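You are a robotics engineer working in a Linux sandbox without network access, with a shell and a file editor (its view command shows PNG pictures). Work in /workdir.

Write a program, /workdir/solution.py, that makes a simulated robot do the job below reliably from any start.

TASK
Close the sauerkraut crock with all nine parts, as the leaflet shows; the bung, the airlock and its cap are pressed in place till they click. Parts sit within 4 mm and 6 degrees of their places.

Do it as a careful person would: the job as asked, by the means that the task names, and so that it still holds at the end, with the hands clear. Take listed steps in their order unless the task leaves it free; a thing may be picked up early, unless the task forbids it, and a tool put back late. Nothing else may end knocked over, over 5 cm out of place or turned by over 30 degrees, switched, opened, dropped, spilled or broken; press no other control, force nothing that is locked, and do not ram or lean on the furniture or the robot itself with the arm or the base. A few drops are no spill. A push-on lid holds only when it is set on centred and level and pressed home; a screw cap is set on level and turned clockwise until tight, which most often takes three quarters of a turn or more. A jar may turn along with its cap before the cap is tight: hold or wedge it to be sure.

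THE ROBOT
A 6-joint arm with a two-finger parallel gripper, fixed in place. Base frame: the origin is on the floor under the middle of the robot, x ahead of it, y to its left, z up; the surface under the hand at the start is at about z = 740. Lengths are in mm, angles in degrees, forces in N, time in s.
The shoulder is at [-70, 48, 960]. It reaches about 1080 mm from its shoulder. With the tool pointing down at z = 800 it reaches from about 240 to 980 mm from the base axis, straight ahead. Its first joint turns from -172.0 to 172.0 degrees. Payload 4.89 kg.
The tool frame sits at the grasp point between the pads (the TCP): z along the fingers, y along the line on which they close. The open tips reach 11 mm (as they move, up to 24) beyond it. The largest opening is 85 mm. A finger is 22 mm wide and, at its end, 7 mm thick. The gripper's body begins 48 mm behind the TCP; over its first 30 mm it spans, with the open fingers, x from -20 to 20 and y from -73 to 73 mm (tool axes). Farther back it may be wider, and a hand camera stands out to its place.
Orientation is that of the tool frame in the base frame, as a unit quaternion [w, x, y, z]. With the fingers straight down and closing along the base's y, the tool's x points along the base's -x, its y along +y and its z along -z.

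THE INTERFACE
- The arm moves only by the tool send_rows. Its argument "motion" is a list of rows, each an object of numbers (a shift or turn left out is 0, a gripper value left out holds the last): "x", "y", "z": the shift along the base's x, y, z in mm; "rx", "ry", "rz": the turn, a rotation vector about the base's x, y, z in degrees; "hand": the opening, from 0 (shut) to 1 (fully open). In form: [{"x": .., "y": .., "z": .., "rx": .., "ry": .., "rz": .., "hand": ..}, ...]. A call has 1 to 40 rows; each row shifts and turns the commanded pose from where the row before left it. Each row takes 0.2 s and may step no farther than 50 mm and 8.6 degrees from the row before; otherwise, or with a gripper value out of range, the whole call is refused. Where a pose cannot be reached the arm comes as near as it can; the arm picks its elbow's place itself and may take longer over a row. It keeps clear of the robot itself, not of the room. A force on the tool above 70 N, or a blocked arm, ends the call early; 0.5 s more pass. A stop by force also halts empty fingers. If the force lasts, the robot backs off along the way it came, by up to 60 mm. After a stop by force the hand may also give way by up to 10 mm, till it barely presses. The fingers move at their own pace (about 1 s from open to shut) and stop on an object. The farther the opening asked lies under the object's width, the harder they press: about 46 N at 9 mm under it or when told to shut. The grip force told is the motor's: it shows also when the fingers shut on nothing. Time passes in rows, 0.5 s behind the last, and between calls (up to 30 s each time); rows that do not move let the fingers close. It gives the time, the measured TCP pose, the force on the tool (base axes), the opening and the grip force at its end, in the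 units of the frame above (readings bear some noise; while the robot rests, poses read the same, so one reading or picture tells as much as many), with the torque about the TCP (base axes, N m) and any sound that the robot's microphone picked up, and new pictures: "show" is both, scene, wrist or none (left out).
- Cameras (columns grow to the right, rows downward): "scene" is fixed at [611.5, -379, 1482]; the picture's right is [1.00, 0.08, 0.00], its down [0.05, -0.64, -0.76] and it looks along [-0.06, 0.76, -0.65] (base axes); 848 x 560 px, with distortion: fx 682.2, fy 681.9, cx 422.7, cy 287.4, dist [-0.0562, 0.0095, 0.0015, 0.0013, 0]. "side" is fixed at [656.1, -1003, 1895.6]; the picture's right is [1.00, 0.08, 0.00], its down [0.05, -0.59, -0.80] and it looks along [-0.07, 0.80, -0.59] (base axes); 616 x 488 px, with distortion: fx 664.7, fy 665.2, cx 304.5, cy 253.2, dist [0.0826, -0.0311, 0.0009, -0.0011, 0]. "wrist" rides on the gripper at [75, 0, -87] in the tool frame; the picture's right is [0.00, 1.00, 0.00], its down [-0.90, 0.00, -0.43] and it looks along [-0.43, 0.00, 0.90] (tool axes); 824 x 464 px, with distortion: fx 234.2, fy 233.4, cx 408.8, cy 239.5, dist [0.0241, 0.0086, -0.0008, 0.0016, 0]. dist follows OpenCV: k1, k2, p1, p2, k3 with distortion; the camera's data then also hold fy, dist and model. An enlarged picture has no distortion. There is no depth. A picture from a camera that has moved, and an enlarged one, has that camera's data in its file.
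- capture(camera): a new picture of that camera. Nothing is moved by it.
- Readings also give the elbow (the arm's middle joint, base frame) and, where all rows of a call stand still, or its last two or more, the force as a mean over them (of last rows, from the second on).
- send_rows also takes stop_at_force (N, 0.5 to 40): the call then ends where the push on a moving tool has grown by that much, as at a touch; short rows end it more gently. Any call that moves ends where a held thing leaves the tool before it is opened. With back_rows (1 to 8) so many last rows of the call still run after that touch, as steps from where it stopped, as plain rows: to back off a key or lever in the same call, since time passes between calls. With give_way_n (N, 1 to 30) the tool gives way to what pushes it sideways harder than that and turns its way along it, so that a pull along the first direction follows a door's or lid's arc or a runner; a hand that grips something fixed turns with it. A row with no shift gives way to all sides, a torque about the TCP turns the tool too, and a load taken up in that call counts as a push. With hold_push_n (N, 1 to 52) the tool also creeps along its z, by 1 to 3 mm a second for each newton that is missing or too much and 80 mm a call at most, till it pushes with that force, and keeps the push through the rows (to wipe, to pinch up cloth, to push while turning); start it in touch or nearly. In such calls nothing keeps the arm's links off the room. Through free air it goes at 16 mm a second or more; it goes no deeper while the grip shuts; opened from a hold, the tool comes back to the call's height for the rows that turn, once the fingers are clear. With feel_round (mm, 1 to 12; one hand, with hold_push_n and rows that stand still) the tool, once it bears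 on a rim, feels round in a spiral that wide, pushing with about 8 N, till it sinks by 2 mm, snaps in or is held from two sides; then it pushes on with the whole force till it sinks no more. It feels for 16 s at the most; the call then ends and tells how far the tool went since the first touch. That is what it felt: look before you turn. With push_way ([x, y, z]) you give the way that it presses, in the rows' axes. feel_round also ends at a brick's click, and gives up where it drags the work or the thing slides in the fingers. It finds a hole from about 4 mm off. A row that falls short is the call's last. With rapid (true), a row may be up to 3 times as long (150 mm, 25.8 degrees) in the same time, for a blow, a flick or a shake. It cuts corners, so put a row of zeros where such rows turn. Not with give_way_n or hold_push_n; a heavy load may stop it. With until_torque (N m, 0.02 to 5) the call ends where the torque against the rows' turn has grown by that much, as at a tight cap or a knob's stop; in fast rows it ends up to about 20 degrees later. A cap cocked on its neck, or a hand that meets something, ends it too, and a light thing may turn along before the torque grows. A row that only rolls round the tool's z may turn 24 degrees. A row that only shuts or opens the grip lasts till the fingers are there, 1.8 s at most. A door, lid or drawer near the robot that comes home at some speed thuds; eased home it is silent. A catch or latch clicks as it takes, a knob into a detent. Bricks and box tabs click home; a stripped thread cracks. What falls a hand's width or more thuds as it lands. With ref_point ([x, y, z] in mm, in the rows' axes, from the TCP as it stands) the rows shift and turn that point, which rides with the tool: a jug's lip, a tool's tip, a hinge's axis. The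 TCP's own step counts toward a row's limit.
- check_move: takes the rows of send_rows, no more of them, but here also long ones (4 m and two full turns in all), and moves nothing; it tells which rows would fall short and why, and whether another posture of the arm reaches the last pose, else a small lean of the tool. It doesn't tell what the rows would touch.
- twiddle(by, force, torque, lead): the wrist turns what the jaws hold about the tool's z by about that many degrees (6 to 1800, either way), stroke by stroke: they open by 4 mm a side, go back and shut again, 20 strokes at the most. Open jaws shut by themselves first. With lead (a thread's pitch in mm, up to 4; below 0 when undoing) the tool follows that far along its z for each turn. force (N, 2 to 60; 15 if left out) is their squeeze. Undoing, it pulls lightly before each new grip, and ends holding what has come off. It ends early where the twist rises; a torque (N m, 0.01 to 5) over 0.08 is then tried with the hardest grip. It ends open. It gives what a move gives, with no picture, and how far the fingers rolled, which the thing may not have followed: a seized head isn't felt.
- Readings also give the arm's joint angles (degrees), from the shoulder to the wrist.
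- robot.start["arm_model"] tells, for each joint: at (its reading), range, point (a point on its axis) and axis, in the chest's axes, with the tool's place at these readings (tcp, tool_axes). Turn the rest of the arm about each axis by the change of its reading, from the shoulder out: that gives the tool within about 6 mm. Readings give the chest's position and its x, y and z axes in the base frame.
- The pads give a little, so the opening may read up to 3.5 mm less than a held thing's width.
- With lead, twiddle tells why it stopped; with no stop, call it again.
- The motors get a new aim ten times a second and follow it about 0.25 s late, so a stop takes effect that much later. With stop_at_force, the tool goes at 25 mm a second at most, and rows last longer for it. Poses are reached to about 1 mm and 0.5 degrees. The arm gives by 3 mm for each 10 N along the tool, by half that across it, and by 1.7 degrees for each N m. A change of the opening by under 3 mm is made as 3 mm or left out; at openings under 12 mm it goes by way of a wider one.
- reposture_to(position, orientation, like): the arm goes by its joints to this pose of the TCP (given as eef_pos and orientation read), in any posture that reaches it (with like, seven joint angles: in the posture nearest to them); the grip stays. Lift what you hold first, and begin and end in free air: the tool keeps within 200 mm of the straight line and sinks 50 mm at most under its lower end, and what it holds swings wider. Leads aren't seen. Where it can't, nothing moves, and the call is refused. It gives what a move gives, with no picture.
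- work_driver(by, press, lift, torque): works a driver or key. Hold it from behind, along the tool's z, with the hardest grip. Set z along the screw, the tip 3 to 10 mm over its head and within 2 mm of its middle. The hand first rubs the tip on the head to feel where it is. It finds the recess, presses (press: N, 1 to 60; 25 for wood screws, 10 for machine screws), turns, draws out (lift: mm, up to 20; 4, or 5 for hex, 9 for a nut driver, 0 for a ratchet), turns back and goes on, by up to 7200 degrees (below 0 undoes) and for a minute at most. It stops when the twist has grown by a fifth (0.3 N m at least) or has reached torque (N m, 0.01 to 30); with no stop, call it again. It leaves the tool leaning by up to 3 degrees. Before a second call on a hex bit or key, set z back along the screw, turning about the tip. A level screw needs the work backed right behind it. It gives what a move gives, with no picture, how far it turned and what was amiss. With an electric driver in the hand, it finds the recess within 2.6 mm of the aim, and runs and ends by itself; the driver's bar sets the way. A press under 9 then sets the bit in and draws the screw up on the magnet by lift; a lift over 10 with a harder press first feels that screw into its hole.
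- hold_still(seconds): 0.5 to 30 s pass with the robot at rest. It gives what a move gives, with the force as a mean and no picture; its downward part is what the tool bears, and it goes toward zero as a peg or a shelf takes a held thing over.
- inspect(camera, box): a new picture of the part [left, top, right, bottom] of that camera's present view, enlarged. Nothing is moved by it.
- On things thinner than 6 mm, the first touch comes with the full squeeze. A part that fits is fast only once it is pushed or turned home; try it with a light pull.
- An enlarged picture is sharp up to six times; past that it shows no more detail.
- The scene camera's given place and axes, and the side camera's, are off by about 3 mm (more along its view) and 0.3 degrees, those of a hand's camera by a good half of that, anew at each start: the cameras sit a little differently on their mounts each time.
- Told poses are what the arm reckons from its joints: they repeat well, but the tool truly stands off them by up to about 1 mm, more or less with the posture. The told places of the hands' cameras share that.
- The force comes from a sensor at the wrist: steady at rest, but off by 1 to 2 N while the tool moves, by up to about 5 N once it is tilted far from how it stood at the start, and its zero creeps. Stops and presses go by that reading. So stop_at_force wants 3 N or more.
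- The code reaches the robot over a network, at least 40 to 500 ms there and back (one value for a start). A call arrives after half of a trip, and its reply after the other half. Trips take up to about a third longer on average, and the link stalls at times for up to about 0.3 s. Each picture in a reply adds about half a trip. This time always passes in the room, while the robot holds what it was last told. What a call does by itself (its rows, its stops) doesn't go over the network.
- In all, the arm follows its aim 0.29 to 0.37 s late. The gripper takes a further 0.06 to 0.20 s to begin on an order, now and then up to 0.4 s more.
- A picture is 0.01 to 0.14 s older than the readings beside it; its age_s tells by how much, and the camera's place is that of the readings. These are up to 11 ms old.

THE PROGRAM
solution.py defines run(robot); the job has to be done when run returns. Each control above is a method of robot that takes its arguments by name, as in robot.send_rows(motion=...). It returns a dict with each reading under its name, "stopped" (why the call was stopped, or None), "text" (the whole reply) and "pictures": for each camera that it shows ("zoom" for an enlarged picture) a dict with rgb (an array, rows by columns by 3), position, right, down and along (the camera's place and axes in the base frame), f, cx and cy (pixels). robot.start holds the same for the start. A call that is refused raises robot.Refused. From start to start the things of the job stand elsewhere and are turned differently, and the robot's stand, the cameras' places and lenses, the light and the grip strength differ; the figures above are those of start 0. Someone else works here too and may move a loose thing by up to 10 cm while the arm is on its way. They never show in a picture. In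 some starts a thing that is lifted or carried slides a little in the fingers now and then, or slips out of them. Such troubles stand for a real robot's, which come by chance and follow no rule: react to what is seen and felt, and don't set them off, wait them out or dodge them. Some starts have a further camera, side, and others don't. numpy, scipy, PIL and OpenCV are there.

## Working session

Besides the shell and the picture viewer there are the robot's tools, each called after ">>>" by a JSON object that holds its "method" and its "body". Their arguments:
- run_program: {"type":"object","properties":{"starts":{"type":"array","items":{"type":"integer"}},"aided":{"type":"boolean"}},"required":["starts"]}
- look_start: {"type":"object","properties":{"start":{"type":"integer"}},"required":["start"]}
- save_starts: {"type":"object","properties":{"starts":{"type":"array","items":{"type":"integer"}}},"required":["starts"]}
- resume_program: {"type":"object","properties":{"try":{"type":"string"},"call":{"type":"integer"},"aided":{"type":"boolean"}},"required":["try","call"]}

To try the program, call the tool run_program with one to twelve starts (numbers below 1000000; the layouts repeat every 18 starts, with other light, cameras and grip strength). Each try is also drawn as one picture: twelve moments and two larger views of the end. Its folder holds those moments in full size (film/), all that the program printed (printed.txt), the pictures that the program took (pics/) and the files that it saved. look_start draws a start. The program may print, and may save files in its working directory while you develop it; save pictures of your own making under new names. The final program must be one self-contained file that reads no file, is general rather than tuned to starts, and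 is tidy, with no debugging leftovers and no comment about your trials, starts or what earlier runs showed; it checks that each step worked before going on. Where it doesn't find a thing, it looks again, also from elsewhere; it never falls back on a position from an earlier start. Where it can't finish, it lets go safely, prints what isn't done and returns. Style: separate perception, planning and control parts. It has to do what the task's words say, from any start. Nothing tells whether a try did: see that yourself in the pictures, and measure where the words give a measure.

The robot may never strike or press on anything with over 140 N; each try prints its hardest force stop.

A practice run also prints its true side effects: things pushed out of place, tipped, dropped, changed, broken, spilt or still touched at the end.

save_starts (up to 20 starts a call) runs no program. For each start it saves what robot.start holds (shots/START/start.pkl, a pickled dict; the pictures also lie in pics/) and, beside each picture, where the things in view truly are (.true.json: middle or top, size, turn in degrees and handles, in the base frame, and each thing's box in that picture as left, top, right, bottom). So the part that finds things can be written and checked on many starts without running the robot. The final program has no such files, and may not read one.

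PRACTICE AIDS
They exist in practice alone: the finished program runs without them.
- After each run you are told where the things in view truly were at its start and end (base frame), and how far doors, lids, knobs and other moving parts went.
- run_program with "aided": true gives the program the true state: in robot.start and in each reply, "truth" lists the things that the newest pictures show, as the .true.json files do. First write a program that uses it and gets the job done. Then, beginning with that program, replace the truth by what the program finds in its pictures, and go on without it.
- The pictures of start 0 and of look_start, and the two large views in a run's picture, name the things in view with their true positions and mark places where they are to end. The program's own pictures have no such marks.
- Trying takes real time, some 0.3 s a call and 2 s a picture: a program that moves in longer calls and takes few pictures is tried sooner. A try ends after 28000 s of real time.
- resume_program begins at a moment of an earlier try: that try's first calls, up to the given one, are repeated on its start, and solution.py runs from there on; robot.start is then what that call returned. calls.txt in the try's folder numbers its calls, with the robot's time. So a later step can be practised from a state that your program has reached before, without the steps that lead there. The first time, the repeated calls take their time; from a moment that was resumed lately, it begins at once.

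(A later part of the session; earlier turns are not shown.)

```bash
cd /workdir && grep 'recognise\|find \|grip pitch\|TROUBLE\|^lay_out\|^set_down\|^shove\|^overv\|^review' runs/036_start40/log.txt | cut -c1-120 | head -34
```

```text
  fit0 recognise bung v [0, 1] 0.12 [0.02, 0.22] mid [483.2 216.8 923.1] tilt 68.4 yaw -17.3 
TROUBLE in study it isn't where it was
  fit1 find bung v [2, 3] 0.36 [0.79, 0.12] mid [482.5 343.  765. ] tilt 81.8 yaw -7.6 
  fit2 recognise bung v [4, 5] 0.42 [0.2, 0.69] mid [477.7 330.2 759.4] tilt 94.6 yaw -19.6 
TROUBLE in study it isn't where it was
  fit3 find bung v [2, 3] 0.36 [0.79, 0.12] mid [482.5 343.  765. ] tilt 81.8 yaw -7.6 
  fit4 recognise bung v [6, 7] 0.32 [0.37, 0.27] mid [481.4 336.1 763.1] tilt 63.3 yaw -14.6 
TROUBLE in study it isn't where it was
overviews [call 12, cpu 18]
TROUBLE in overviews no clear way for the arm
  fit5 recognise bung v [8, 9] 0.17 [0.11, 0.24] mid [487.8 220.5 913.5] tilt 68.6 yaw -28.8 
TROUBLE in study it isn't where it was
  fit6 find bung v [10, 11] 0.41 [0.41] mid [198.5 202.3 753.8] tilt 90.1 yaw 24.9 
  fit7 recognise bung v [12, 13] 0.21 [0.06, 0.35] mid [196.  196.5 753.1] tilt 84.5 yaw -36.6 
TROUBLE in study it isn't where it was
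  fit8 find bung v [10, 11] 0.41 [0.41] mid [198.5 202.3 753.8] tilt 90.1 yaw 24.9 
  fit9 recognise bung v [14, 15] 0.21 [0.06, 0.35] mid [198.2 194.5 752.8] tilt 84.4 yaw -36.7 
TROUBLE in study it isn't where it was
overviews [call 25, cpu 40]
TROUBLE in overviews no clear way for the arm
  fit10 recognise bung v [16, 17] 0.12 [0.02, 0.23] mid [481.2 218.8 916.9] tilt 68.5 yaw -17.6 
TROUBLE in study it isn't where it was
overviews [call 32, cpu 53]
review bung [call 48, cpu 54]
  fit12 find airlock v 12 0.60 [0.56, 0.64, 0.6] mid [676.6  52.3 755.7] tilt 90.3 yaw 97.1 
  fit15 find bung v 12 0.40 [0.25, 0.59] mid [434.1 -43.4 757.1] tilt 85.1 yaw -42.3 
  fit16 recognise bung v [32, 33] 0.21 [0.06, 0.37] mid [434.1 -45.  747.4] tilt 86.4 yaw -37.5 
TROUBLE in study it isn't where it was
  fit17 find bung v 12 0.40 [0.25, 0.59] mid [434.1 -43.4 757.1] tilt 85.1 yaw -42.3 
  fit18 recognise bung v [34, 35] 0.24 [0.1, 0.39] mid [437.  -46.4 750.3] tilt 84.5 yaw -40.9 
TROUBLE in study it isn't where it was
TROUBLE in search it isn't in sight
  fit19 recognise bung v [36, 37] 0.15 [0.08, 0.22] mid [488.  212.6 922.6] tilt 68.4 yaw -17.2 
TROUBLE in study it isn't where it was
```

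```bash
cd /workdir; ls; wc -l src/*.py
```

```text
build.py
chk.py
dev.py
ed.py
explib.py
geo.py
geo2.py
geo3.py
geo4.py
geo5.py
geo6.py
lg.sh
mont.py
pics
rs.sh
runs
shots
show.py
solution.py
src
start0
t1.py
t10.py
t11.py
t12.py
t13.py
t14.py
t15.py
t16.py
t17.py
t18.py
t19.py
t2.py
t20.py
t21.py
t22.py
t23.py
t24.py
t25.py
t3.py
t4.py
t5.py
t6.py
t7.py
t8.py
t9.py
truths.pkl
v
x_collect.py
x_e.py
x_fault.py
x_log.py
x_resume.py
x_truth.py
xh.py
    16 src/00_head.py
   405 src/10_geometry.py
    51 src/20_shapes.py
   137 src/25_robot.py
   150 src/28_world.py
   182 src/30_fit.py
   329 src/40_find.py
    73 src/45_eyes.py
   353 src/50_plan.py
   131 src/60_control.py
   233 src/65_lookout.py
   170 src/70_handler.py
   145 src/80_job.py
  2375 total
```

```bash
cd /workdir; cat src/65_lookout.py
```

```text
# ======================================================================================
# Skills: looking from the right places
# ======================================================================================

CLOSE = COARSE[1:] + FINE
OVERVIEW_SHIFTS = ((0, 0), (90, 70), (-90, -70))    # along and across the mat, so that each round sees from elsewhere


class CrockMoved(Trouble):
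    """The crock isn't seen where it was."""


class Missed(Trouble):
    """A part isn't where the hand went for it."""


class Lookout:
    """Moves the hand camera about, and keeps the world's picture up to date."""

    def __init__(self, world, eyes, planner, mover):
        self.world, self.eyes, self.planner, self.mover, self.arm = world, eyes, planner, mover, mover.arm
        self.shifts = itertools.cycle(OVERVIEW_SHIFTS)
        self.close_looks = []   # (name, the camera's place)

    def overviews(self):
        """Pictures of the whole work area, from four places over the mat."""
        mat, views = self.world.fixed["mat"].pose @ Pose(p=(*next(self.shifts), 0)), []
        stops = sorted((-330, -110, 110, 330), reverse=bool(mat.local(self.arm.tool.p)[0] > 0))
        for i, along in enumerate(stops):
            self.mover.go(self.planner.viewpoint(mat.apply((along, -55, 0)), 480, self.arm.tool,
                                                 lambda tool: 9 * (1 - abs(tool.R[:, 1] @ mat.R[:, 0]))), 290)
            if not self.eyes.is_calibrated:
                self.eyes.calibrate_wrist(views)
            for near, far in ((-310, -60), (-60, 200)):
                views.append(self.eyes.picture("wrist", mat.apply([(along, near, 0), (along, far, 0)]), 0.8))
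            along = stops[i - 2] * 1.15
            views.append(self.eyes.picture("scene", mat.apply(
                [(along + a, b, 0) for a in (-140, 140) for b in (-300, 190)]), 1.5))
        return views

    def survey(self):
        """Find the mat, the leaflet and the loose things."""
        whole = self.eyes.picture("scene", slack=3)
        mat = find_mat(whole) or find_mat(self.eyes.picture("wrist"))
        if mat is None:
            raise Trouble("the work board isn't in sight")
        self.world.fixed["mat"] = mat
        self.identify(self.overviews(), whole)

    def identify(self, views, whole):
        """Large and plain things come first: they set the scene camera, and aren't then taken for the others."""
        world = self.world
        wrist, scene = ([view for view in views if view.camera == camera] for camera in ("wrist", "scene"))
        world.fixed["mat"] = fit_body(wrist, world.fixed["mat"], (6, 6, 0), 0, 1, ((14, 3, 30),) + ROUGH).body
        self.eyes.balance([*views, whole], world.fixed["mat"])
        leaflet = find_leaflet([*views, whole], world.fixed["mat"])
        if leaflet is not None:
            world.fixed["leaflet"] = leaflet
        for name in ("crock", "lid", "plate", "seal", "cap", "bung"):
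            self.spot(name, wrist)
        if len(world.loose) > 2:
            self.eyes.calibrate_scene(scene, list(world.loose.values()))
        for name in ("crock", "lid", "plate", "seal", "weight 1", "weight 2", "cap", "bung", "airlock"):
            self.spot(name, views)
        cloth = find_cloth(views, self.world)
        if cloth is not None:
            self.world.fixed["cloth"] = cloth
        for name in ("holder", "float"):
            self.spot(name, views)

    def spot(self, name, views):
        """Find a thing anywhere in the views; tell whether it was found."""
        world = self.world
        perches = [world.loose[other] for other in world.members("crock") if name in world.handled]
        fit = find(views, kind_of(name), world, world.hiders(*world.members(name)), perches)
        if fit is None:
            return False
        self._update(name, fit.body)
        return True

    def _update(self, name, body):
        if name == "crock" and name in self.world.loose:
            old = self.world.loose[name].pose
            self.world.move_crock(body.pose @ Pose(turn(Z, 0 if old.R[:, 0] @ body.pose.R[:, 0] > 0 else 180)))
        else:
            self.world.loose[name] = body

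    def review(self, name, views):
        """Find those other parts anew that no longer lie where they did."""
        world = self.world
        for other in [part for part in ORDER if part in world.loose and part not in (name, world.held, *world.seated)]:
            fit = fit_body(views, world.loose[other], 3, 5, 0, ROUGH, world.hiders(other, name))
            if fit.scores and fit.score < FAIR:
                del world.loose[other]
                self.spot(other, views)

    def _sweeps(self, name, last):
        """Views to search in: around the place where a thing was last, and then of the whole table."""
        world = self.world
        if last is not None:
            place = np.r_[last.middle[:2], world.ground(last.middle) + 20]
            self.mover.go(self.planner.viewpoint(place, 400, self.arm.tool), 130)
            around = place + [(x, y, 0) for x in (-150, 150) for y in (-150, 150)]
            yield [self.eyes.picture("wrist", around, 0.6), self.eyes.picture("scene", around, 1.2)]
        views = self.overviews()
        self.review(name, views)
        yield views
        if "cloth" in world.fixed:      # it may have been taken for a piece of the cloth
            cloth = world.fixed.pop("cloth")
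            yield views
            world.fixed["cloth"] = cloth

    def search(self, name):
        """Look for a thing till a close look bears a find out, and give the views of that look."""
        last = self.world.loose.get(name)
        for views in self._sweeps(name, last):
            for _ in range(2):
                if not self.spot(name, views):
                    break
                try:
                    return self.study(name, SURE)
                except Trouble:
                    self._update(name, last or self.world.loose[name])
        raise Trouble("it isn't in sight")

    def study(self, name, least_score):
        """Take a close look at a loose thing, each time from elsewhere, and give the views that show it."""
        world, kind = self.world, kind_of(name)
        body = world.shell() if name == "crock" else world.loose[name]

        def taste(tool):
            eye = tool.apply(CAMERA_PLACE)
            repeats = sum(length(eye - earlier) < 70 for other, earlier in self.close_looks if other == name)
            return repeats + 12 * (50 < body.tilt < 130) * abs(abs(tool.R @ SIGHT @ body.pose.axis) - 0.65)

        distance = max(200, 2.6 * world.loose[name].shape.radius) + (130 if world.held else 0)
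        self.mover.go(self.planner.viewpoint(body.middle, distance, self.arm.tool, taste,
                                             world.hiders(*world.members(name))))
        views = [self.eyes.close_up("wrist", [body], 16), self.eyes.close_up("scene", [body], 16, 1.2)]
        self.close_looks.append((name, views[0].pose.p))
        if world.held:
            for view in views:
                view.blockers.append(world.loose[world.held])
        hiders = world.hiders("cloth", *world.members(name))
        guesses = guesses_at(body.pose.apply(heart(kind)), kind, world)
        fit = recognise(views, kind, [guesses[0].at(body.pose), *guesses], hiders, CLOSE)
        if kind == "weight" and name in world.handled:
            fit = right_side_up(views, fit, guesses, hiders, CLOSE)
        is_unmoved = length(fit.body.middle - world.loose[name].middle) < 5
        if fit.score < least_score or not (is_unmoved or is_credible(fit, views, kind, hiders)):
            world.mirages.append((kind, world.loose[name].middle))
            raise Trouble("it isn't where it was")
        self._update(name, fit.body)
        return views

    def find_and_study(self, name, is_lost=False):
        if name in self.world.loose and not is_lost:
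            try:
                return self.study(name, FAIR)
            except Trouble as trouble:
                print(f"{name}: {trouble}; looking again")
        return self.search(name)

    def study_neighbours(self, name):
        """Look again at the parts that may have been moved up to one."""
        for other in self.world.neighbours(name, 130):
            with contextlib.suppress(Trouble):
                self.find_and_study(other)

    def study_crock(self):
        """Measure the crock from two sides."""
        views = self.find_and_study("crock")
        shell, first = self.world.shell(), views[0].pose.p
        self.mover.go(self.planner.viewpoint(shell.middle + 30 * Z, 390 if self.world.held else 260, self.arm.tool,
                                             lambda tool: -length(tool.apply(CAMERA_PLACE) - first) / 60))
        views.append(self.eyes.close_up("wrist", [shell], 8))
        self._measure_crock(views, 2, 2, 2)

    def _measure_crock(self, views, shift, tilt, spin):
        """Fit the crock with what closes it, and set the scene camera (the second view) by it."""
        world = self.world
        fit = fit_body(views, world.shell(), shift, tilt, spin, CLOSE, world.hiders(*world.members("crock")))
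        if fit.score < SURE:
            raise CrockMoved("the crock isn't where it was")
        world.move_crock(fit.body.pose)
        if fit.scores.get(views[1], 0) > SURE:
            self.eyes.correct("scene", Pose(p=-fit.shifts[views[1]]), views[1:2])
            views[1].slack = 0.25

    def confirm(self, name, views):
        """A last look at a part under the hand; gives how far it lies from where it was thought to."""
        body = self.world.loose[name]
        fresh = [self.eyes.close_up("wrist", [body], 8, 0.1), self.eyes.close_up("scene", [body], 12, 1.2)]
        fit = fit_body(views + fresh, body, 2, 3, 0 if body.shape.is_round else 2, FINE, self.world.hiders(name))
        if max([fit.scores[view] for view in fresh if view in fit.scores] or [1]) < min(SURE, 0.6 * fit.score):
            raise Missed("it has been moved")
        if right_way_round(views + fresh, fit, kind_of(name), FINE, self.world.hiders(name), 5) is not fit:
            raise Trouble("it lies the other way round")
        self.world.loose[name] = fit.body
        return fit.body.pose @ body.pose.inverse()

    def see_at_seat(self, name):
        """Measure a part that is over or in its seat, and its support in the same pictures."""
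        world, support = self.world, SEATS[kind_of(name)].support
        part, base = world.loose[name], world.loose[support]
        mouth = Body(SHAPES["cap"], base.pose @ along_axis(base.shape.height - 16))
        shown = [part, mouth if support in ("lid", "bung") else base]
        views = [self.eyes.close_up("wrist", shown, 7, 0.05), self.eyes.close_up("scene", shown, 9, 0.6)]
        self._measure_crock(views, (2, 2, 0.8), 0.7, 0.5)
        if support != "crock":
            fit = fit_body(views, world.loose[support], 0.7, 0.7, 0, FINE, world.hiders(support))
            if fit.score > FAIR:
                world.loose[support] = fit.body

        shape = part.shape
        if world.held == "bung":
            part = Body(Squashed(shape, min(1.0, (self.arm.opening + 0.5) / shape.size[1])), part.pose)
        spin = 0 if shape.is_round else 2
        fit = fit_body(views, part, 2.5, 4, spin, CLOSE, world.hiders(name))
        if fit.score < FAIR:
            wide = fit_body(views, part, 6, 10, 3 * spin, ((18, 3, 60),) + COARSE + FINE, world.hiders(name))
            fit = max(fit, wide, key=lambda one: one.score)
        if world.held:
            fit = right_way_round(views, fit, kind_of(name), FINE, world.hiders(name), 15)
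        elif fit.score >= SURE:
            # Pictures tell little about a small tilt: take the part as lying flat where that fits as well.
            flat = fit.body.pose.turned(swing(fit.body.pose.axis, world.loose[support].pose.axis), fit.body.middle)
            flat = fit_body(views, fit.body.at(flat), 1.5, 0.3, spin, FINE, world.hiders(name))
            fit = flat if flat.score > 0.94 * fit.score else fit
        if fit.score < SURE:
            return False
        world.loose[name] = Body(shape, fit.body.pose)
        return True
```

```bash
cd /workdir; cat src/50_plan.py
```

```text
# ======================================================================================
# Planning
# ======================================================================================

CARRY_ROOM = 18.0
LEVEL_APPROACH = 190.0      # the last stretch of a path is never lower than its goal
PICK_HOVER, PLACE_HOVER = 60.0, 26.0
SHOVE_RUN_UP, SHOVE = 24.0, 50.0
SIGHT = turn(Y, -15) @ Z


def between(start, goal, share):
    return Pose(twist(np.r_[0, 0, 0, np.radians(rotvec(goal.R @ start.R.T)) * share]).R @ start.R,
                start.p + share * (goal.p - start.p))


def cheapest(options, extra_cost):
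    """The best (cost, item) of options, given as (least cost, item); extra_cost is asked as seldom as possible."""
    best = (math.inf, None)
    for cost, item in sorted(options, key=lambda option: option[0]):
        if cost >= best[0]:
            break
        total = cost + extra_cost(item)
        if total < best[0]:
            best = (total, item)
    return best


@dataclass
class Handle:
    """A place to take a part by, in the part's frame; the fingers close along y, turned by `spin` about z."""
    width: float
    floors: tuple           # heights that the finger tips may reach down to, the best first
    top: float
    centre: tuple = (0, 0)
    spins: tuple = (0,)
    cost: float = 0.0
    is_upended: bool = False    # for a part that lies on its head; heights then count from there


HANDLES = {
    "plate": [Handle(16, (12, 17), 34)],
    "weight": [Handle(12, (20, 23), 34, (0, 32.3), (0, 180)), Handle(35, (20, 23), 34, (0, 32.3), (90, 270), 0.6),
               Handle(51, (19, 23), 34, (0, 35.5), (0, 180), cost=9, is_upended=True)],
    "seal": [Handle(8.5, (5.2,), 11, (0, 69.4), (0, 180))],
    "lid": [Handle(44, (19.5,), 37)],
    "bung": [Handle(30, (14, 13, 9, 5), 24), Handle(30, (2.5, 1.5), 12, cost=9, is_upended=True)],
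    "airlock": [Handle(36, (32, 40, 24), 68), Handle(36, (18,), 48, cost=9, is_upended=True)],
    "float": [Handle(21, (22, 18, 14, 11), 34), Handle(21, (16, 10), 34, cost=9, is_upended=True)],
    "cap": [Handle(43, (2.5, 4.5, 1.5), 12), Handle(43, (2.5, 1.5), 12, cost=9, is_upended=True)],
}
PRESS_OPENINGS = {"bung": 8.0, "airlock": 24.0, "cap": 14.0}
RESTING_TILTS = {"bung": (0, 75), "airlock": (90,), "float": (0, 90), "cap": (0, 90)}


@dataclass
class Grip:
    pose: Pose              # of the tool, in the part's frame
    width: float
    cost: float
    leeway: float = 0.3     # how much of the wanted room may be missing


@functools.lru_cache(maxsize=None)
def grips(kind):
    """All ways to hold that kind of part, with the fingers pitched about the line on which they close."""
    found = []
    for handle in HANDLES[kind]:
        for spin, (rank, floor), pitch, sink in itertools.product(
                handle.spins, enumerate(handle.floors), (0, 12, -12, 24, -24, 35, -35, 45, -45, 55, -55, -70, -85),
                (5, 1)):
            sine, cosine = abs(math.sin(math.radians(pitch))), math.cos(math.radians(pitch))
            height = floor + sink * cosine + PAD_HALF_WIDTH * sine
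            edge = (PAD_HALF_WIDTH - 1) / max(sine, 0.3)
            contact = min(handle.top - height, edge) + min(sink / cosine, edge)
            if contact < 4.5 or (sink < 5 and abs(pitch) < 30):
                continue
            axes = turn(Z, spin) @ turn(Y, pitch) @ FINGERS_DOWN
            pose = Pose(axes, np.r_[handle.centre, height] - (tip_reach(handle.width) - sink) * axes[:, 2])
            if handle.is_upended:
                pose = Pose(turn(Y, 180), SHAPES[kind].height * Z) @ pose
            found.append(Grip(pose, handle.width, handle.cost + 0.3 * rank + 12 / contact + abs(pitch) / 60))
    return found


def release_height(name, grip):
    """How high over its seat a part is let go: the float goes deeper into the airlock than the fingers can follow."""
    if name != "float":
        return 0.0
    lowest = min(grip.pose.apply(pad.hull())[:, 2].min() for pad in pad_boxes(grip.width))
    return SEATS["float"].entry - lowest + 2.0


@dataclass
class Station:
    """A tool pose at which a part is taken or let go, how the hand gets there, and how wide it is open."""
    tool: Pose
    way: np.ndarray         # from the station back to free air
    opening: float

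    def above(self, distance):
        return self.tool.shifted(self.way * distance)


def spun(pose, shape):
    """The poses that look the same as this one; the first has its y level."""
    if not shape.is_round:
        return [pose]
    side = unit(np.cross(Z, pose.axis) + 1e-3 * Y)
    axes = np.column_stack([np.cross(side, pose.axis), side, pose.axis])
    axes = Rotation.from_matrix(axes).as_matrix()
    return [Pose(axes @ turn(Z, spin), pose.p) for spin in range(0, 360, 15)]


class Planner:
    """Chooses tool poses and paths that are within reach and clear of things."""

    def __init__(self, world, kinematics, scene_eye):
        self.world, self.kinematics, self.scene_eye = world, kinematics, scene_eye

    def rooms(self, tool, opening, obstacles, held=None, enough=25.0):
        """The spare distance from the arm, and from what it holds, to each obstacle."""
        points, need = self.kinematics.points(tool, opening)
        if held is not None:
            points = np.vstack([points, tool.apply(held.points)])
            need = np.r_[need, np.zeros(len(points) - len(need))]
        return np.array([np.min(body.distance(points, need + enough) - need, initial=enough) for body in obstacles])

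    def room(self, tool, opening, obstacles, enough=25.0):
        return float(np.min(self.rooms(tool, opening, obstacles, enough=enough), initial=enough))

    def sidestep(self, tool, opening, obstacles, held, wanted):
        """The pose beside this one from which the hand rises most freely."""

        def crowding(pose):
            rooms = np.array([self.rooms(pose.shifted(up * Z), opening, obstacles, held, wanted) for up in (0, 25, 50)])
            return np.sum(wanted - rooms)

        beside = [tool.shifted(step * heading(way)) for step in (15, 30) for way in range(0, 360, 45)]
        return cheapest([(length(pose.p - tool.p) / 15, pose) for pose in beside if self.kinematics.reaches(pose, 0.3)]
                        + [(0.0, tool)], crowding)[1]

    def _paths(self, start, goal):
        """Paths between two tool poses, the lowest first. In the later ones the wrist is straight while it rolls."""
        first, last = (self.kinematics.wrist_angles(pose) for pose in (start, goal))
        count = int(max(length(goal.p - start.p) / 35, np.abs(last - first).max() / 6)) + 1
        heights = np.arange(min(start.p[2], goal.p[2]), TABLE_HEIGHT + 480, 25)
        for is_straight, height, ramp in itertools.product((False, True), heights, (1e-6, 0.2)):
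            shares = np.linspace(0, 1, (2 * count + 8 if is_straight else count) + 1)
            path = []
            for share in shares[1:-1] if ramp > 0.1 else shares:
                position = start.p + share * (goal.p - start.p)
                wanted = max(height, goal.p[2] - max(0, length((goal.p - position)[:2]) - LEVEL_APPROACH))
                position[2] += max(0, wanted - position[2]) * min(1, max(min(share, 1 - share), 1e-6) / ramp)
                attitude = first + (np.clip(2 * share - 0.5, 0, 1) if is_straight else share) * (last - first)
                if is_straight:
                    attitude[1] = np.interp(share, (0, 0.25, 0.75, 1), (first[1], 90, 90, last[1]))
                path.append(self.kinematics.pose_within_reach(position, attitude))
            path = [start, *path, goal]
            yield [between(a, b, share) for a, b in zip(path, path[1:])
                   for share in np.linspace(0, 1, int(length(b.p - a.p) / 40) + 2)[1:]]

    def route(self, start, goal, opening, obstacles, held=None):
        """The lowest clear path between two tool poses. `held` is a body in the tool's frame."""

        def is_clear(pose):
            need = np.min([rooms - 2 + 0.12 * length(pose.p - end) for end, rooms in ends], axis=0)
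            return (self.kinematics.reaches(pose, 0.3 * wanted / CARRY_ROOM)
                    and np.all(self.rooms(pose, opening, obstacles, held) >= np.minimum(need, wanted)))

        first = self.sidestep(start, opening, obstacles, held, CARRY_ROOM / 2)
        for wanted in (CARRY_ROOM, CARRY_ROOM / 2, 2.0):
            ends = [(pose.p, self.rooms(pose, opening, obstacles, held)) for pose in (first, goal)]
            for path in self._paths(first, goal):
                if all(map(is_clear, path)):
                    return path if first is start else [first, *path]
        raise Trouble("no clear way for the arm")

    def viewpoint(self, target, distance, now, taste=lambda tool: 0.0, hiders=()):
        """A tool pose from which the wrist camera has a free view of a point."""
        joints = self.kinematics.joints(now)
        options = []
        for lean, way in [(0, 0), *itertools.product((15, 30, 45, 60), range(0, 360, 30))]:
            for spin in range(0, 360, 15):
                axes = turn(heading(way), lean) @ turn(Z, spin) @ FINGERS_DOWN
                tool = Pose(axes, target - axes @ (distance * SIGHT + CAMERA_PLACE))
                if self.kinematics.reaches(tool):
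                    goal = self.kinematics.joints(tool)
                    cramp = max(0, -4 - goal[1]) / 2    # an upper arm that leans back comes near the robot's body
                    options.append((lean / 30 + np.abs(goal - joints).max() / 200 + cramp + taste(tool), tool))

        def extra_cost(tool):
            if self.room(tool, FULL_OPENING, self.world.bodies()) < CARRY_ROOM:
                return math.inf
            return 3.0 * any(body.hides(tool.apply(CAMERA_PLACE), target[None])[0] for body in hiders)

        tool = cheapest(options, extra_cost)[1]
        if tool is None:
            raise Trouble("no place to look from")
        return tool

    def _options(self, tools, ways, hover, near, most_lean):
        """The stations within reach, each with what its lean and the turn of the wrist cost."""
        roll = self.kinematics.joints(near)[5]
        options = []
        for tool, way in zip(tools, ways):
            lean = angle_between(tool.axis, -Z)
            if lean < most_lean and all(self.kinematics.reaches(tool.shifted(way * up)) for up in (0, hover)):
                joints = self.kinematics.joints(tool)
                cost = (lean / 40) ** 2 + abs(joints[5] - roll) / 500 + (abs(joints[4] - 90) / 70) ** 2
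                options.append((cost, Station(tool, way, 0.0)))
        return options

    def _crowding(self, station, grip, gaps, hover, close, others):
        """Give a station the widest gap for its fingers that there is room for, and tell what is left to fear.

        The hand may come right up to the `close` bodies, and should stay well off the others.
        """
        if self.room(station.tool, grip.width, close[1:], enough=1) < -grip.leeway:
            return math.inf
        best = math.inf
        for rank, gap in enumerate(gaps):
            opening = min(grip.width + gap, FULL_OPENING)
            if best > 0.6 * rank and self.room(station.tool, opening, close, enough=1) >= -grip.leeway:
                room = min(self.room(station.above(up), opening, others, enough=9) for up in (0, 20, hover))
                cost = 0.6 * rank + 2.5 * (1 - room / 9) ** 2 if room > 0 else math.inf
                if cost < best:
                    best, station.opening = cost, opening
        return best

    def pick(self, name, grip, near, body=None):
        """The best station for taking a part with a grip, as (cost, station)."""
        body = body or self.world.loose[name]
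        tools = [pose @ grip.pose for pose in spun(body.pose, body.shape)]
        ways = [body.pose.axis if body.tilt < 40 else unit(Z - tool.R[2, 1] * tool.R[:, 1]) for tool in tools]
        under = ["table", "mat"] + (self.world.members("crock") if self.world.is_on_crock(name) else [])
        close = [body] + [{**self.world.fixed, **self.world.loose}[other] for other in under if other != name]
        others = self.world.bodies(name, *under)

        def extra_cost(station):
            dread = sum(3 * (station.tool.R[:, 1] @ tool.R[:, 1]) ** 8
                        for tool in self.world.blocks if length(tool.p - station.tool.p) < 30)
            return dread + self._crowding(station, grip, (18, 9), PICK_HOVER, close, others)

        return cheapest(self._options(tools, ways, PICK_HOVER, near, 62), extra_cost)

    def place(self, name, grip, near):
        """The best station for putting a part home that is held with a grip, as (cost, station)."""
        shape = SHAPES[kind_of(name)]
        seats = [pose for seat in self.world.seats(name) for pose in spun(seat, shape)]
        hover = SEATS[kind_of(name)].entry + PLACE_HOVER
        raised = release_height(name, grip)
        options = self._options([seat @ along_axis(raised) @ grip.pose for seat in seats],
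                                [SEATS[kind_of(name)].way_out(seat.axis) for seat in seats], hover + 45, near, 92)
        assembly = [self.world.loose[other] for other in self.world.members("crock")]
        others = self.world.bodies(name, *self.world.members("crock"))

        def extra_cost(station):
            part = Body(shape, station.tool @ grip.pose.inverse())
            cost = self._crowding(station, grip, (9,), hover, [part] + assembly, others)
            if cost < math.inf:
                tool = station.above(hover - raised)
                marks = np.vstack([part.points[::7] + station.way * (hover - raised), part.points[::7]])
                hidden = [body.hides(self.scene_eye, marks) for body in self.kinematics.bodies(tool, grip.width)]
                cost += 2.0 * np.any(hidden, axis=0).mean()
            return cost

        return cheapest(options, extra_cost)

    def free_spot(self, name):
        """The point of the mat that is farthest from other things, and within easy reach."""
        points = self.world.fixed["mat"].pose.apply(
            [(x, y, MAT_HEIGHT) for x in range(-320, 321, 20) for y in range(-60, 41, 20)])
        room = np.min([body.distance(points + 10 * Z, 200) for body in self.world.hiders(name)], axis=0)
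        return points[np.argmax(np.minimum(room, 160) - 0.2 * np.linalg.norm(points - self.kinematics.base, axis=1))]

    def rest(self, name, grip, near):
        """The best station for setting a held part down on the mat, the right way up if it can be."""
        kind, spot = kind_of(name), self.free_spot(name)
        options = []
        for yaw, pitch in itertools.product(range(0, 360, 30), range(-80, 81, 5)):
            tool = Pose(turn(Z, yaw) @ turn(Y, pitch) @ FINGERS_DOWN)
            part = Body(SHAPES[kind], tool @ grip.pose.inverse())
            tool = tool.shifted(spot - np.r_[part.middle[:2], part.points[:, 2].min()])
            askew = min(abs(part.tilt - tilt) / 6 + 3 * rank for rank, tilt in enumerate(RESTING_TILTS.get(kind, (0,))))
            options += [(cost + askew, station) for cost, station in self._options([tool], [Z], PICK_HOVER, near, 82)]

        def extra_cost(station):
            close = [Body(SHAPES[kind], station.tool @ grip.pose.inverse()), *self.world.grounds()]
            return self._crowding(station, grip, (12,), PICK_HOVER, close, self.world.hiders(name))

        return cheapest(options, extra_cost)

    def transfer(self, name, near, goal):
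        """The grip and the station for taking a part, such that `goal` (place or rest) finds a station for it."""
        stations = {}

        def extra_cost(grip):
            cost, stations[id(grip)] = self.pick(name, grip, near)
            return cost + goal(name, grip, stations[id(grip)].tool)[0] if cost < math.inf else cost

        def distrust(grip):
            return sum((0.4 + (grip.cost == cost)) * (grip.width == width)
                       for other, width, cost in self.world.slips if other == name)

        grip = cheapest([(grip.cost + distrust(grip), grip) for grip in grips(kind_of(name))], extra_cost)[1]
        return grip, stations.get(id(grip))

    def shove(self, name, near):
        """The station beside a part from which the shut fingers can push it into the open, and the way they push."""
        body, others = self.world.loose[name], self.world.hiders(name)
        attitudes = [turn(heading(way), lean) @ turn(Z, spin) @ FINGERS_DOWN for spin in range(0, 360, 30)
                     for lean, way in [(0, 0), *itertools.product((25, 45), range(0, 360, 45))]]

        def gap(shift):
            return min(other.distance(body.points[::3] + shift).min() for other in others)

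        options = []
        for way in map(heading, range(0, 360, 20)):
            if min(gap(way * step) for step in (15, 30, SHOVE)) > min(gap(0), 0) - 1:
                tip = body.middle - way * (np.max((body.middle - body.points) @ way) + SHOVE_RUN_UP)
                tip[2] = max(self.world.ground(tip + way * step) for step in (0, SHOVE_RUN_UP + SHOVE)) + 11
                tools = [Pose(axes, tip - tip_reach(0) * axes[:, 2]) for axes in attitudes]
                gain = min(gap(way * SHOVE), 40) / 10
                options += [(cost - gain, (station, way))
                            for cost, station in self._options(tools, [Z] * len(tools), PICK_HOVER, near, 50)]

        def extra_cost(option):
            station, way = option
            path = [station.tool.shifted(way * step) for step in np.linspace(0, SHOVE_RUN_UP + SHOVE, 4)]
            is_free = all(self.kinematics.reaches(tool) and self.room(tool, 0, self.world.bodies(name), 1) > 0
                          for tool in (*path, station.above(PICK_HOVER), path[-1].shifted(PICK_HOVER * Z)))
            return 0.0 if is_free and self.room(station.tool, 0, [body], 1) > 0 else math.inf

        best = cheapest(options, extra_cost)[1]
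        if best is None:
            raise Trouble("there is no way to take it or to push it free")
        return best

    def press(self, name, near):
        """The station at which the finger tips lie on top of a part, square to its seat."""
        part, axis, opening = self.world.loose[name], self.world.seats(name)[0].axis, PRESS_OPENINGS[name]
        tip = part.pose.apply(part.shape.height * Z) + tip_reach(opening) * axis
        tools = [Pose(swing(Z, axis) @ turn(Z, spin) @ FINGERS_DOWN, tip) for spin in range(0, 360, 15)]
        obstacles = self.world.bodies(name, *self.world.members("crock"))
        station = cheapest(self._options(tools, [axis] * len(tools), 40, near, 30),
                           lambda option: 25 - self.room(option.tool, FULL_OPENING, obstacles))[1]
        if station is None:
            raise Trouble("it can't be reached from above")
        station.opening = opening
        return station
```

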